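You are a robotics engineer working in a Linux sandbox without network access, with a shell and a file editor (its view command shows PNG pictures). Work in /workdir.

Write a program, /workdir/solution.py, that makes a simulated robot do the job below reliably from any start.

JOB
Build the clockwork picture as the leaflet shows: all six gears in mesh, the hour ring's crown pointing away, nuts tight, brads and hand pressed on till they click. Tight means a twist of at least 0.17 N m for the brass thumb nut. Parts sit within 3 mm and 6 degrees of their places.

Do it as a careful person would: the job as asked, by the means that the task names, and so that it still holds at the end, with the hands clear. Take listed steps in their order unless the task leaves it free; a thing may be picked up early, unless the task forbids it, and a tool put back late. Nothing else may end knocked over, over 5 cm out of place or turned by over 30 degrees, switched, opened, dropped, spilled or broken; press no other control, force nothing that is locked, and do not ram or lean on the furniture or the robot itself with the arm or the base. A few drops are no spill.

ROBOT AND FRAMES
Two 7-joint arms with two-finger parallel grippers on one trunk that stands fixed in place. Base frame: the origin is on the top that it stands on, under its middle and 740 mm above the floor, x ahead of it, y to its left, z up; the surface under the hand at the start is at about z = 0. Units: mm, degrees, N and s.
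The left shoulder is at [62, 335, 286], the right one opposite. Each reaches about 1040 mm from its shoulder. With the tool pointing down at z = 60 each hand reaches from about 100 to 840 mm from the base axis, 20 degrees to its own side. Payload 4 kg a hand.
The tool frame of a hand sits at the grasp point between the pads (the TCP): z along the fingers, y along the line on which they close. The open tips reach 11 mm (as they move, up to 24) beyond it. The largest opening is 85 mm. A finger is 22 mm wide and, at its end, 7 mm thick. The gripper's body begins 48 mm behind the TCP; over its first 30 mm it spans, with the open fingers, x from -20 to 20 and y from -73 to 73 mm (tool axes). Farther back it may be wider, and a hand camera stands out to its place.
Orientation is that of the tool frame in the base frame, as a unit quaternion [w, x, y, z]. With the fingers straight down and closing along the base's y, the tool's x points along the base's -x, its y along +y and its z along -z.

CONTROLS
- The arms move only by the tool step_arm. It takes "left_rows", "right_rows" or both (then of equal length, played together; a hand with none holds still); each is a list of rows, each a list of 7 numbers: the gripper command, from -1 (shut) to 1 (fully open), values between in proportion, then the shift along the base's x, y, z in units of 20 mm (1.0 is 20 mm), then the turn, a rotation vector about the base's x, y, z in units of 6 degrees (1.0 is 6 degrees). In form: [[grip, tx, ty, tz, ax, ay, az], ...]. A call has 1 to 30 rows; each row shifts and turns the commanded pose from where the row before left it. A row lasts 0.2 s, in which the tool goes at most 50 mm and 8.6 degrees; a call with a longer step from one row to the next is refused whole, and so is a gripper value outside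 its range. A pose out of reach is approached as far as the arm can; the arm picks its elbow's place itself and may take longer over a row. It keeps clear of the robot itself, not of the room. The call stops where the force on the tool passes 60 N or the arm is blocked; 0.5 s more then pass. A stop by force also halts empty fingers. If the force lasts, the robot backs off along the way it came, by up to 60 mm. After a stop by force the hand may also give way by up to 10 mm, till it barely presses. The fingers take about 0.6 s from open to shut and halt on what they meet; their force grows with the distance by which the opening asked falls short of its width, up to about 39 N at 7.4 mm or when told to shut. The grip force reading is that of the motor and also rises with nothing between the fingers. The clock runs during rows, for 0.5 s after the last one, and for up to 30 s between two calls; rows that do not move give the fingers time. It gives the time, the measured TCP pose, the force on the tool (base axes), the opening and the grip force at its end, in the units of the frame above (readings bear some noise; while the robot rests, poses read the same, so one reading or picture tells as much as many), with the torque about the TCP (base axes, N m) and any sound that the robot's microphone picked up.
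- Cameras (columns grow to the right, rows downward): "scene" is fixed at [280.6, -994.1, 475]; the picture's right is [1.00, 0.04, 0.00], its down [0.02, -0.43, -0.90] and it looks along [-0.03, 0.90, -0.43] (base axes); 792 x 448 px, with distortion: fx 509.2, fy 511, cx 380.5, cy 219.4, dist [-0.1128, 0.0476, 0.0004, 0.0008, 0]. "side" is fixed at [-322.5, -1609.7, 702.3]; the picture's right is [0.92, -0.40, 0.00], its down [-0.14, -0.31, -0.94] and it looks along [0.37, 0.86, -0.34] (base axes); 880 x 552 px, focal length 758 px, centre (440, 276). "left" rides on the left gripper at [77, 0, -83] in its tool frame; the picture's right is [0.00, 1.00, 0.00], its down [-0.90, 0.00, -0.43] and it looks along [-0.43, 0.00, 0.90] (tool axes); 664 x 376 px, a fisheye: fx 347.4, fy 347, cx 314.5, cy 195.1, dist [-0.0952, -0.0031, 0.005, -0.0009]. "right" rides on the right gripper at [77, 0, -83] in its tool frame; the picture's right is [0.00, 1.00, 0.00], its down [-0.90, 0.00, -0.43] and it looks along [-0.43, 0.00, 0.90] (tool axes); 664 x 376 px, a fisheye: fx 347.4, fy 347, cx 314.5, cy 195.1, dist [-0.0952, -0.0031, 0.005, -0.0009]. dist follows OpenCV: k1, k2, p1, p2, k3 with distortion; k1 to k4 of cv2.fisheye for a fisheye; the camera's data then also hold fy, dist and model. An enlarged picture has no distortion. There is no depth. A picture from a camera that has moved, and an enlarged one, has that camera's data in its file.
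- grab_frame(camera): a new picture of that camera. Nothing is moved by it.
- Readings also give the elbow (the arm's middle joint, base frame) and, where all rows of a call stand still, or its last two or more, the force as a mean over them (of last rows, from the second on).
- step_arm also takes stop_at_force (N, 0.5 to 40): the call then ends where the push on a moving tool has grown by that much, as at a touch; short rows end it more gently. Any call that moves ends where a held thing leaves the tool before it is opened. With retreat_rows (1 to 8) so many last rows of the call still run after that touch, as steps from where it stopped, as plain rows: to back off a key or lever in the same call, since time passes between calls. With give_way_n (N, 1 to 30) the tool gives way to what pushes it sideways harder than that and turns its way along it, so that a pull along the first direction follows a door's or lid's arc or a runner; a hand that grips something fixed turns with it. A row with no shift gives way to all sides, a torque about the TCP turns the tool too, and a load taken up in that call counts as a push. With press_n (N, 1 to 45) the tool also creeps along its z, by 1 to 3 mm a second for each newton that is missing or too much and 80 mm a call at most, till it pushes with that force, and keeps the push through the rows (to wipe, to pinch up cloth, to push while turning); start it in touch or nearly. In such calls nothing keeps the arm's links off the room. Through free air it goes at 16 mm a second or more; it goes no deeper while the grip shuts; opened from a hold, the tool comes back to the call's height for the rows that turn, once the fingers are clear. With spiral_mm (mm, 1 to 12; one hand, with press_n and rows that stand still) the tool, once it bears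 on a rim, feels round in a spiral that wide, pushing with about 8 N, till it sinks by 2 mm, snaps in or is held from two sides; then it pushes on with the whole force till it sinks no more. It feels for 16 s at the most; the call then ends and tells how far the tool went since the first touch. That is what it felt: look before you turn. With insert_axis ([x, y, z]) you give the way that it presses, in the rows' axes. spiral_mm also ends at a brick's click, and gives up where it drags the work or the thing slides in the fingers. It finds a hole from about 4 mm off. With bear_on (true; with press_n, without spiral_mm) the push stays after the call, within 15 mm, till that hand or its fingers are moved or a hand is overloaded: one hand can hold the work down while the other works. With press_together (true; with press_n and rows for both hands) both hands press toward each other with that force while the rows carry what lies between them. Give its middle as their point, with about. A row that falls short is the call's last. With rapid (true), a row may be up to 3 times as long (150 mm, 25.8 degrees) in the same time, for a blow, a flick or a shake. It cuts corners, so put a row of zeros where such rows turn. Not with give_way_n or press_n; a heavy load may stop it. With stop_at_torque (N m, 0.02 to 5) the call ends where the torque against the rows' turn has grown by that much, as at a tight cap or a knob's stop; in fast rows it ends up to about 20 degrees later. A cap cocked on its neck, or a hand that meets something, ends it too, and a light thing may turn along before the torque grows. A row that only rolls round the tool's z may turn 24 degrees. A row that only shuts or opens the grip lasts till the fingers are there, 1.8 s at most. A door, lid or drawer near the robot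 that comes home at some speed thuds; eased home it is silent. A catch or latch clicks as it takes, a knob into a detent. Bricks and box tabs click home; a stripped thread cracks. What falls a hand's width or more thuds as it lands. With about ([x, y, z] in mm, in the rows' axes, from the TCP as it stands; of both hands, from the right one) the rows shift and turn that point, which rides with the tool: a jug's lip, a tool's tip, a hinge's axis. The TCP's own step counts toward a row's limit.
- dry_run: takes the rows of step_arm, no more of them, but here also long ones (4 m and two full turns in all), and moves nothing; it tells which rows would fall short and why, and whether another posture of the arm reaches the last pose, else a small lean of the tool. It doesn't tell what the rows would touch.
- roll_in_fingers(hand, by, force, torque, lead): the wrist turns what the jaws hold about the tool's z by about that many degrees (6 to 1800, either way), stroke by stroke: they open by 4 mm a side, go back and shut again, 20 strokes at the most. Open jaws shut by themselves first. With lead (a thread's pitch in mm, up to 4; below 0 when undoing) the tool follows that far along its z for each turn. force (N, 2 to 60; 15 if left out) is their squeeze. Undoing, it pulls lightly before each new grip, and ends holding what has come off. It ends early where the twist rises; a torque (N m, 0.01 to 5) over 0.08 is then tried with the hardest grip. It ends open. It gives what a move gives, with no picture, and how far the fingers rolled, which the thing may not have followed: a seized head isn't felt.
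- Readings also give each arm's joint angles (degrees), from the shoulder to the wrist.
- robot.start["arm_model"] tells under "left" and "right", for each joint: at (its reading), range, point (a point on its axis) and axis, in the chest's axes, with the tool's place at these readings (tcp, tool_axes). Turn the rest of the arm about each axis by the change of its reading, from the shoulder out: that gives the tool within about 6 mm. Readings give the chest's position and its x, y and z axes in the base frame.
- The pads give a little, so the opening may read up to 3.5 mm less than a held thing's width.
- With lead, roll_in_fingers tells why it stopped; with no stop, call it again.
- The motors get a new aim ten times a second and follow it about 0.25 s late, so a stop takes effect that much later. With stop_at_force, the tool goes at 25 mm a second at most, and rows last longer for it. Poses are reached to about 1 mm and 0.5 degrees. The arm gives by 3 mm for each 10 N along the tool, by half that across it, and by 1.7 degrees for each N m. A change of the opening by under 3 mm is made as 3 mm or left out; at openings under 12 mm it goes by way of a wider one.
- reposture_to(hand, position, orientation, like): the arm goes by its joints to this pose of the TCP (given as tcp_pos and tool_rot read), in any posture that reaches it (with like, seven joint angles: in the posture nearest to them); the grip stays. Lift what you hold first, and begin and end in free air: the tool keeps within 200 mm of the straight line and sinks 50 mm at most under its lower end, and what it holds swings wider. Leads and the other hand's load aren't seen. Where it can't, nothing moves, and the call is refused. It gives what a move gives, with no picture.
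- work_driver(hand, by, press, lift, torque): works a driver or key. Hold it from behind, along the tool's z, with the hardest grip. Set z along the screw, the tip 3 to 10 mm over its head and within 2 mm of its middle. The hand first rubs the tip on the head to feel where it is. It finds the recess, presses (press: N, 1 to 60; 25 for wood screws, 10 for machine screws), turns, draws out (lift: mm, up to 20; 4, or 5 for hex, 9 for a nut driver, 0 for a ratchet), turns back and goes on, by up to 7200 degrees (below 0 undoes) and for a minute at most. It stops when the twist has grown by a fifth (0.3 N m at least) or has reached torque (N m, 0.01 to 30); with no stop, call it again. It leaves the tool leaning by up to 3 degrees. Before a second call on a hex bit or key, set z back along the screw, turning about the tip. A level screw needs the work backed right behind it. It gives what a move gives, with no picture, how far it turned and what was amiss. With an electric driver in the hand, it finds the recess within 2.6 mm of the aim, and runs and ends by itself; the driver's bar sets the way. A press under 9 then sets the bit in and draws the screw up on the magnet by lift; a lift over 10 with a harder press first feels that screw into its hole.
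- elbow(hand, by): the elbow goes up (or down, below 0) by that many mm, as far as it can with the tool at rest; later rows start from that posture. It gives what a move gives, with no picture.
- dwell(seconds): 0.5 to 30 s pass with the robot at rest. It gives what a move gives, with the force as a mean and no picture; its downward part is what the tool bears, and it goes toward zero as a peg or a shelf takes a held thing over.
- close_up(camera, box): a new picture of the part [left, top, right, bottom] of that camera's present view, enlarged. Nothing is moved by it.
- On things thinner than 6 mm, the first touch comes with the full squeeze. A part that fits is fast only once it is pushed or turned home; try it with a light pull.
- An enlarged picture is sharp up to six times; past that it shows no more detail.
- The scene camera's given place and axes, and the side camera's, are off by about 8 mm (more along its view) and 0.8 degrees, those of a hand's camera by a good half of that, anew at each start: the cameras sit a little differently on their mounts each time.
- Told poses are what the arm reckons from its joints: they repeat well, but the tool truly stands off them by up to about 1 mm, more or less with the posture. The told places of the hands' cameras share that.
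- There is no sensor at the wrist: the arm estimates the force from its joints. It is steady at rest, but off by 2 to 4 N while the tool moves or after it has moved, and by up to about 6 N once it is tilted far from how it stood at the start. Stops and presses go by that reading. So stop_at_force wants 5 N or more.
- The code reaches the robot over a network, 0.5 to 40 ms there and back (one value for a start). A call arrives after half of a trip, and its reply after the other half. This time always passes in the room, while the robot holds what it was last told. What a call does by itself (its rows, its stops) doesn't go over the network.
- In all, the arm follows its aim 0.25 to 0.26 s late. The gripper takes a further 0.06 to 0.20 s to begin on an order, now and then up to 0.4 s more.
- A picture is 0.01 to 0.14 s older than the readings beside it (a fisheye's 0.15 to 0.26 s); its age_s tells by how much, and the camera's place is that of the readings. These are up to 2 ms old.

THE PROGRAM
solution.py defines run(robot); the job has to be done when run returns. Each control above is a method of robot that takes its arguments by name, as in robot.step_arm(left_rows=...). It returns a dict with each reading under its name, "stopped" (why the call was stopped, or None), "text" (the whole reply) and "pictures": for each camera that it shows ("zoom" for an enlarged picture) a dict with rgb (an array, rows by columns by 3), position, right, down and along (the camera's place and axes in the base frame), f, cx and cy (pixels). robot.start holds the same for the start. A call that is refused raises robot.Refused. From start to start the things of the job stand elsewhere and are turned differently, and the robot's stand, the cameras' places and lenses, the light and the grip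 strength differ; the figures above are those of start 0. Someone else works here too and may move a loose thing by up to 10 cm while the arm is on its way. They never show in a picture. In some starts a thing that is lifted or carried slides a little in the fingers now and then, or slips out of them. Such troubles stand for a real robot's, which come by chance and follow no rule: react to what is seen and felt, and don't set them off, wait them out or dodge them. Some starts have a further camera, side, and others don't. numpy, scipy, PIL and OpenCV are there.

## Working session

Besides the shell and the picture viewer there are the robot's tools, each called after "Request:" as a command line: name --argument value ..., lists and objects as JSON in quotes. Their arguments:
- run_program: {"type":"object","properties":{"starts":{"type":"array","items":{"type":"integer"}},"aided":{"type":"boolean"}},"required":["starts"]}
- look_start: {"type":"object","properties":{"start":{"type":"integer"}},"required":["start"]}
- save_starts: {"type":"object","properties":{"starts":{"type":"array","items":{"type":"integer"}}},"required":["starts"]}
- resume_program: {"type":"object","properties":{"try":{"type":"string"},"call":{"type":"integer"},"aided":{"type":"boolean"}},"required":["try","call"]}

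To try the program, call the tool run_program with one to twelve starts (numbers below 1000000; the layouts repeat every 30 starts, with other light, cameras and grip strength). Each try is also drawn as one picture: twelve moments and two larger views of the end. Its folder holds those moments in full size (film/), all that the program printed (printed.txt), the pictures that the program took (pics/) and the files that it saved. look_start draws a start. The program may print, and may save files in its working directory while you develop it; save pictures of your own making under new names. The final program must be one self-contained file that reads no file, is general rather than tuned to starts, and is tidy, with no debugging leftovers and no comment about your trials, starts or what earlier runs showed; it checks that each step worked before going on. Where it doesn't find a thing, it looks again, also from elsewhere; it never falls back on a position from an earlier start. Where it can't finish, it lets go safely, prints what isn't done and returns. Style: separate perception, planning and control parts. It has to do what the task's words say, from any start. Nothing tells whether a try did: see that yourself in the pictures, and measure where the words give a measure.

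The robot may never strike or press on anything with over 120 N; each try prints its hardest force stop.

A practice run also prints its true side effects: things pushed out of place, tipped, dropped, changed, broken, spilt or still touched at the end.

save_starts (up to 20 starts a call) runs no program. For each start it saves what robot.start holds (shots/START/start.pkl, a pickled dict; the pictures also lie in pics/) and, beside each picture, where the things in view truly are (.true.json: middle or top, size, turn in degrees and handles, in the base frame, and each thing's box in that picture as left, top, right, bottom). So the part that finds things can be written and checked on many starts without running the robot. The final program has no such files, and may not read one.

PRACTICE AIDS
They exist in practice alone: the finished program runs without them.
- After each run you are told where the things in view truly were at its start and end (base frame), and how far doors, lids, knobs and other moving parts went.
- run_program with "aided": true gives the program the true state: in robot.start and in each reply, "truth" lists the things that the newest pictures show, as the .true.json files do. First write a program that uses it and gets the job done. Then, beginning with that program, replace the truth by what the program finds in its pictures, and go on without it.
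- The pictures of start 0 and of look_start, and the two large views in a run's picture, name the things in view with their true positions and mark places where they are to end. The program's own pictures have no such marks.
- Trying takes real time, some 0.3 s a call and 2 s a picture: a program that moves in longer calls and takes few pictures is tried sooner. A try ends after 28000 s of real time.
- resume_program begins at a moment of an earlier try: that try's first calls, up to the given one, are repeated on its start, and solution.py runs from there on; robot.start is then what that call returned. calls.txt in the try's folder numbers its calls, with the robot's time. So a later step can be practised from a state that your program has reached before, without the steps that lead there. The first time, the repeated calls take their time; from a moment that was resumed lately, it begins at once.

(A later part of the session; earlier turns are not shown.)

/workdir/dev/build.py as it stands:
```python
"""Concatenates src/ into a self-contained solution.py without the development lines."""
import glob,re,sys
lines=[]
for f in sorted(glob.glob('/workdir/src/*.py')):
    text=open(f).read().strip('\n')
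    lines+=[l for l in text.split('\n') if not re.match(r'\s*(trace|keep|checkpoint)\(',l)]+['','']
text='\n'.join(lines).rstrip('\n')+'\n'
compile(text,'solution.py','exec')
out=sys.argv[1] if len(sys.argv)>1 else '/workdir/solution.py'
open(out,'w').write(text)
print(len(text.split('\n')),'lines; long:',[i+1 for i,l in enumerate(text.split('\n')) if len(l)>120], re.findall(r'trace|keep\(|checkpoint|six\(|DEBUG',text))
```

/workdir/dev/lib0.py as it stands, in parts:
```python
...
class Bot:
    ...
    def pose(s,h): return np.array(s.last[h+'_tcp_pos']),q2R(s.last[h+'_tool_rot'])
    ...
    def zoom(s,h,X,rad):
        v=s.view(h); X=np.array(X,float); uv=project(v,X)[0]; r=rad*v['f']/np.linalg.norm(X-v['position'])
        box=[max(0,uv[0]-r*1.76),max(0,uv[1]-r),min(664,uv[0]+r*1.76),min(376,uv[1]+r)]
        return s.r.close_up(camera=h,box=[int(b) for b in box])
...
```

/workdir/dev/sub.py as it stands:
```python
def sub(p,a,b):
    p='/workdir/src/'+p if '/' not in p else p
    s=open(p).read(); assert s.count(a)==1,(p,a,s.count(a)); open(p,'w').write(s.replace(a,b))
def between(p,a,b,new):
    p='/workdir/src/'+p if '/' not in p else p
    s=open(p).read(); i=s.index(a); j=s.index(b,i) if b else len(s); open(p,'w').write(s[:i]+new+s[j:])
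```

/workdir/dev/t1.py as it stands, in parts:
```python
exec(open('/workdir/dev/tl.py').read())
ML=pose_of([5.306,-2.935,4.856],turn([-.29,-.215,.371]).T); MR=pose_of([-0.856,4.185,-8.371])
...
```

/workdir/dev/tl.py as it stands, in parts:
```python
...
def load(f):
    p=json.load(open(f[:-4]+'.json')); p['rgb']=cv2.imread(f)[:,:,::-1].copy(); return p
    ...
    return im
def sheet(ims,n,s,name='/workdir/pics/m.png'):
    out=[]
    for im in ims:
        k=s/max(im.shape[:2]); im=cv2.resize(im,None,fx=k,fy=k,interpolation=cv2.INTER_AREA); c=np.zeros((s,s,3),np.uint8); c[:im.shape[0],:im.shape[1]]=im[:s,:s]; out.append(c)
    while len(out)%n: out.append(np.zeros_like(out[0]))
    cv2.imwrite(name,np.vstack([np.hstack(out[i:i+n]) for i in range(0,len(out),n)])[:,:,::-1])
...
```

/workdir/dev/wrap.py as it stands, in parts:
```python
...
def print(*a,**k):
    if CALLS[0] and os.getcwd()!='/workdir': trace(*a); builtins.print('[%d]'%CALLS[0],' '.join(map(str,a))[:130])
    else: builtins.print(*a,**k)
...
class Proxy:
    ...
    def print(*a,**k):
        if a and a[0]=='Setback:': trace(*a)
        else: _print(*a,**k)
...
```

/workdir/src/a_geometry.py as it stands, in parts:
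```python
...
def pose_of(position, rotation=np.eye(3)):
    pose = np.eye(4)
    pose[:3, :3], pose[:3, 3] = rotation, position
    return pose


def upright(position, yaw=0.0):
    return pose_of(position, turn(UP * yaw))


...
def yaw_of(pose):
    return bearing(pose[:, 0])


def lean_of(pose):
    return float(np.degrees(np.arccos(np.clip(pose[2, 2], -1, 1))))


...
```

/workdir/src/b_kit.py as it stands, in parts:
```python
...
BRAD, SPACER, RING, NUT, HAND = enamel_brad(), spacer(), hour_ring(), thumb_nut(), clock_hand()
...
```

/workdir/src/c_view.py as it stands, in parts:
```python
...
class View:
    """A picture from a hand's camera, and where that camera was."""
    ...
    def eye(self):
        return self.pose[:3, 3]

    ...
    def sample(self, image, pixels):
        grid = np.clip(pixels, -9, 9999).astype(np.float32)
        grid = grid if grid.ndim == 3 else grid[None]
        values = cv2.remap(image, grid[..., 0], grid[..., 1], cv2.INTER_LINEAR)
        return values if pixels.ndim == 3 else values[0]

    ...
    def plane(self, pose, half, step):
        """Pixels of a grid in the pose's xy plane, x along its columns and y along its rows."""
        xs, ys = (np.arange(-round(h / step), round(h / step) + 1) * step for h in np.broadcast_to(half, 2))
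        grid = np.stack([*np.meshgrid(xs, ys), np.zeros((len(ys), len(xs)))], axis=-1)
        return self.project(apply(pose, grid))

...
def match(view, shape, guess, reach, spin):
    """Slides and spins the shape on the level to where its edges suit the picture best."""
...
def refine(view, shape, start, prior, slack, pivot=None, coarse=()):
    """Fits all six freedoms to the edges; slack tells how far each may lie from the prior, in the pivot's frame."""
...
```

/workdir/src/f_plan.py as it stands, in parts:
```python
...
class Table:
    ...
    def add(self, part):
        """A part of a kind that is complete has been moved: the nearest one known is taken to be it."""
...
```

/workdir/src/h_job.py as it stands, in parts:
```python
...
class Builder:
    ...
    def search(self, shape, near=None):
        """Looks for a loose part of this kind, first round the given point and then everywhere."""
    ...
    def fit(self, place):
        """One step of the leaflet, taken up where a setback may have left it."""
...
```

Request:
run_program --starts '[90,91,93,97]'

```text
start 90: the program ran to its end; ended at 1228 s after 475 calls; force stops 0; side effects: none; picture: runs/039_start90/film.png
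truly, at the start (base frame, mm): largest brass gear middle [491.0, 263.0, 14.0], turned -48.0 degrees; large pewter gear middle [414.0, -395.0, 7.0], turned -113.0 degrees; smallest copper gear middle [270.0, 344.0, 7.0], turned -70.0 degrees; medium brass gear middle [321.0, -429.0, 7.0], turned -7.0 degrees; small pewter gear middle [483.0, -475.0, 7.0], turned -10.0 degrees; broad copper gear middle [124.0, -430.0, 7.0], turned -154.0 degrees; copper spacer middle [365.0, 150.0, 7.0], turned -83.0 degrees; copper spacer middle [390.0, 238.0, 7.0], turned -120.0 degrees; hour ring middle [268.0, 202.0, 12.0], turned -1.0 degrees; enamel brad middle [243.0, -365.0, 6.0], turned -154.0 degrees; enamel brad middle [107.0, -207.0, 6.0], turned -25.0 degrees; enamel brad middle [300.0, -287.0, 6.0], turned -11.0 degrees; enamel brad middle [195.0, -236.0, 6.0], turned -177.0 degrees; enamel brad middle [419.0, 89.0, 6.0], turned -128.0 degrees; brass thumb nut middle [154.0, -18.0, 7.0], turned -128.0 degrees; brass thumb nut middle [128.0, 163.0, 7.0], turned 22.0 degrees
truly, at the end (base frame, mm): largest brass gear middle [315.0, -29.0, 34.0], turned 23.0 degrees; large pewter gear middle [327.0, -85.0, 27.0], turned -24.0 degrees; smallest copper gear middle [292.0, -110.0, 27.0], turned -56.0 degrees; medium brass gear middle [283.0, -145.0, 27.0], turned 130.0 degrees; small pewter gear middle [320.0, -158.0, 27.0], turned -86.0 degrees; broad copper gear middle [347.0, -192.0, 27.0], turned -83.0 degrees; copper spacer middle [262.0, -28.0, 25.0], turned 23.0 degrees; copper spacer middle [368.0, -29.0, 25.0], turned 3.0 degrees; hour ring middle [321.0, -28.0, 34.0], turned -90.0 degrees; enamel brad middle [347.0, -191.0, 40.0], turned -46.0 degrees;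 enamel brad middle [292.0, -110.0, 40.0], turned -150.0 degrees; enamel brad middle [320.0, -158.0, 40.0], turned 105.0 degrees; enamel brad middle [282.0, -145.0, 40.0], turned 165.0 degrees; enamel brad middle [327.0, -85.0, 40.0], turned -59.0 degrees; brass thumb nut middle [368.0, -28.0, 44.0], turned -57.0 degrees; brass thumb nut middle [262.0, -29.0, 44.0], turned -102.0 degrees
Setback: the fingers missed the smallest copper gear
Setback: the smallest copper gear was not where it had been
The clockwork picture is built.

start 91: the program ran to its end; ended at 1249 s after 462 calls; force stops 0; side effects: none; picture: runs/039_start91/film.png
truly, at the start (base frame, mm): largest brass gear middle [428.0, 315.0, 14.0], turned -140.0 degrees; large pewter gear middle [582.0, -130.0, 7.0], turned 47.0 degrees; smallest copper gear middle [279.0, 269.0, 7.0], turned -83.0 degrees; medium brass gear middle [389.0, -339.0, 7.0], turned -51.0 degrees; small pewter gear middle [256.0, -273.0, 7.0], turned 90.0 degrees; broad copper gear middle [327.0, -115.0, 7.0], turned -92.0 degrees; copper spacer middle [117.0, 224.0, 7.0], turned 29.0 degrees; copper spacer middle [421.0, 499.0, 7.0], turned 176.0 degrees; hour ring middle [257.0, 406.0, 12.0], turned -11.0 degrees; enamel brad middle [475.0, -15.0, 6.0], turned 158.0 degrees; enamel brad middle [228.0, -395.0, 6.0], turned -7.0 degrees; enamel brad middle [251.0, -109.0, 6.0], turned -120.0 degrees; enamel brad middle [224.0, -64.0, 6.0], turned -168.0 degrees; enamel brad middle [351.0, 404.0, 6.0], turned -13.0 degrees; brass thumb nut middle [126.0, 137.0, 7.0], turned -127.0 degrees; brass thumb nut middle [404.0, 425.0, 7.0], turned 59.0 degrees
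truly, at the end (base frame, mm): largest brass gear middle [315.0, 172.0, 34.0], turned -129.0 degrees; large pewter gear middle [327.0, 115.0, 27.0], turned -151.0 degrees; smallest copper gear middle [292.0, 91.0, 27.0], turned -116.0 degrees; medium brass gear middle [283.0, 55.0, 27.0], turned 122.0 degrees; small pewter gear middle [321.0, 42.0, 27.0], turned -167.0 degrees; broad copper gear middle [348.0, 9.0, 27.0], turned 0.0 degrees; copper spacer middle [262.0, 171.0, 25.0], turned 43.0 degrees; copper spacer middle [368.0, 172.0, 25.0], turned -124.0 degrees; hour ring middle [322.0, 172.0, 34.0], turned -90.0 degrees; enamel brad middle [321.0, 42.0, 40.0], turned 45.0 degrees; enamel brad middle [347.0, 9.0, 40.0], turned 91.0 degrees; enamel brad middle [292.0, 90.0, 40.0], turned 31.0 degrees; enamel brad middle [327.0, 115.0, 40.0], turned 135.0 degrees; enamel brad middle [283.0, 55.0, 40.0], turned -15.0 degrees; brass thumb nut middle [262.0, 171.0, 44.0], turned 93.0 degrees; brass thumb nut middle [368.0, 172.0, 44.0], turned 93.0 degrees
The clockwork picture is built.

start 93: the program ran to its end; ended at 1580 s after 602 calls; force stops 0; side effects: none; picture: runs/039_start93/film.png
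truly, at the start (base frame, mm): largest brass gear middle [360.0, 576.0, 14.0], turned -99.0 degrees; large pewter gear middle [208.0, -110.0, 7.0], turned -30.0 degrees; smallest copper gear middle [148.0, 310.0, 7.0], turned 157.0 degrees; medium brass gear middle [29.0, -151.0, 7.0], turned 118.0 degrees; small pewter gear middle [171.0, -280.0, 7.0], turned -78.0 degrees; broad copper gear middle [304.0, -103.0, 7.0], turned -27.0 degrees; copper spacer middle [278.0, 338.0, 7.0], turned -31.0 degrees; copper spacer middle [98.0, 402.0, 7.0], turned -4.0 degrees; hour ring middle [219.0, 451.0, 12.0], turned 2.0 degrees; enamel brad middle [279.0, -178.0, 6.0], turned -165.0 degrees; enamel brad middle [498.0, -51.0, 6.0], turned 175.0 degrees; enamel brad middle [46.0, -242.0, 6.0], turned -48.0 degrees; enamel brad middle [148.0, 22.0, 6.0], turned -15.0 degrees; enamel brad middle [325.0, 434.0, 6.0], turned 163.0 degrees; brass thumb nut middle [115.0, 137.0, 7.0], turned -94.0 degrees; brass thumb nut middle [390.0, 466.0, 7.0], turned -165.0 degrees
truly, at the end (base frame, mm): largest brass gear middle [265.0, 222.0, 34.0], turned -93.0 degrees; large pewter gear middle [277.0, 165.0, 27.0], turned -72.0 degrees; smallest copper gear middle [242.0, 141.0, 27.0], turned -151.0 degrees; medium brass gear middle [233.0, 105.0, 27.0], turned 96.0 degrees; small pewter gear middle [271.0, 92.0, 27.0], turned -106.0 degrees; broad copper gear middle [297.0, 59.0, 27.0], turned 44.0 degrees; copper spacer middle [318.0, 222.0, 25.0], turned 109.0 degrees; copper spacer middle [212.0, 221.0, 25.0], turned -114.0 degrees; hour ring middle [272.0, 222.0, 34.0], turned -90.0 degrees; enamel brad middle [233.0, 105.0, 40.0], turned -90.0 degrees; enamel brad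 middle [271.0, 92.0, 40.0], turned -15.0 degrees; enamel brad middle [297.0, 59.0, 40.0], turned 15.0 degrees; enamel brad middle [277.0, 165.0, 40.0], turned 90.0 degrees; enamel brad middle [242.0, 140.0, 40.0], turned -149.0 degrees; brass thumb nut middle [212.0, 222.0, 44.0], turned -16.0 degrees; brass thumb nut middle [318.0, 222.0, 44.0], turned -117.0 degrees
Setback: the left arm did not get there: stopped in row 18 (left hand): the held thing left the tool; the commanded pose is now the measured one
Setback: the right arm did not get there: stopped in row 6 (right hand): the held thing left the tool; the commanded pose is now the measured one
Setback: the right arm did not get there: stopped in row 5 (right hand): the held thing left the tool; the commanded pose is now the measured one
Setback: the right arm did not get there: stopped in row 5 (right hand): the held thing left the tool; the commanded pose is now the measured one
The clockwork picture is built.

start 97: the program ran to its end; ended at 1460 s after 509 calls; force stops 0; side effects: none; picture: runs/039_start97/film.png
truly, at the start (base frame, mm): largest brass gear middle [398.0, 126.0, 14.0], turned 49.0 degrees; large pewter gear middle [373.0, -683.0, 7.0], turned 83.0 degrees; smallest copper gear middle [602.0, 37.0, 7.0], turned 88.0 degrees; medium brass gear middle [250.0, -622.0, 7.0], turned 119.0 degrees; small pewter gear middle [488.0, -581.0, 7.0], turned -46.0 degrees; broad copper gear middle [276.0, -406.0, 7.0], turned 96.0 degrees; copper spacer middle [117.0, 9.0, 7.0], turned -137.0 degrees; copper spacer middle [117.0, -35.0, 7.0], turned 13.0 degrees; hour ring middle [265.0, 102.0, 12.0], turned 0.0 degrees; enamel brad middle [207.0, -293.0, 6.0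], turned -171.0 degrees; enamel brad middle [151.0, -420.0, 6.0], turned -148.0 degrees; enamel brad middle [195.0, -553.0, 6.0], turned -131.0 degrees; enamel brad middle [542.0, -508.0, 6.0], turned -65.0 degrees; enamel brad middle [234.0, -22.0, 6.0], turned -105.0 degrees; brass thumb nut middle [389.0, -7.0, 7.0], turned 51.0 degrees; brass thumb nut middle [135.0, 202.0, 7.0], turned -14.0 degrees
truly, at the end (base frame, mm): largest brass gear middle [315.0, -128.0, 34.0], turned 129.0 degrees; large pewter gear middle [328.0, -185.0, 27.0], turned -79.0 degrees; smallest copper gear middle [292.0, -209.0, 27.0], turned 77.0 degrees; medium brass gear middle [283.0, -245.0, 27.0], turned 163.0 degrees; small pewter gear middle [320.0, -258.0, 27.0], turned -66.0 degrees; broad copper gear middle [347.0, -291.0, 27.0], turned 37.0 degrees; copper spacer middle [368.0, -128.0, 25.0], turned -121.0 degrees; copper spacer middle [263.0, -128.0, 25.0], turned 59.0 degrees; hour ring middle [322.0, -128.0, 34.0], turned -90.0 degrees; enamel brad middle [292.0, -209.0, 40.0], turned 120.0 degrees; enamel brad middle [347.0, -291.0, 40.0], turned 135.0 degrees; enamel brad middle [282.0, -245.0, 40.0], turned -15.0 degrees; enamel brad middle [320.0, -258.0, 40.0], turned -1.0 degrees; enamel brad middle [327.0, -185.0, 40.0], turned -75.0 degrees; brass thumb nut middle [368.0, -128.0, 44.0], turned 40.0 degrees; brass thumb nut middle [262.0, -128.0, 44.0], turned 32.0 degrees
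The clockwork picture is built.
```

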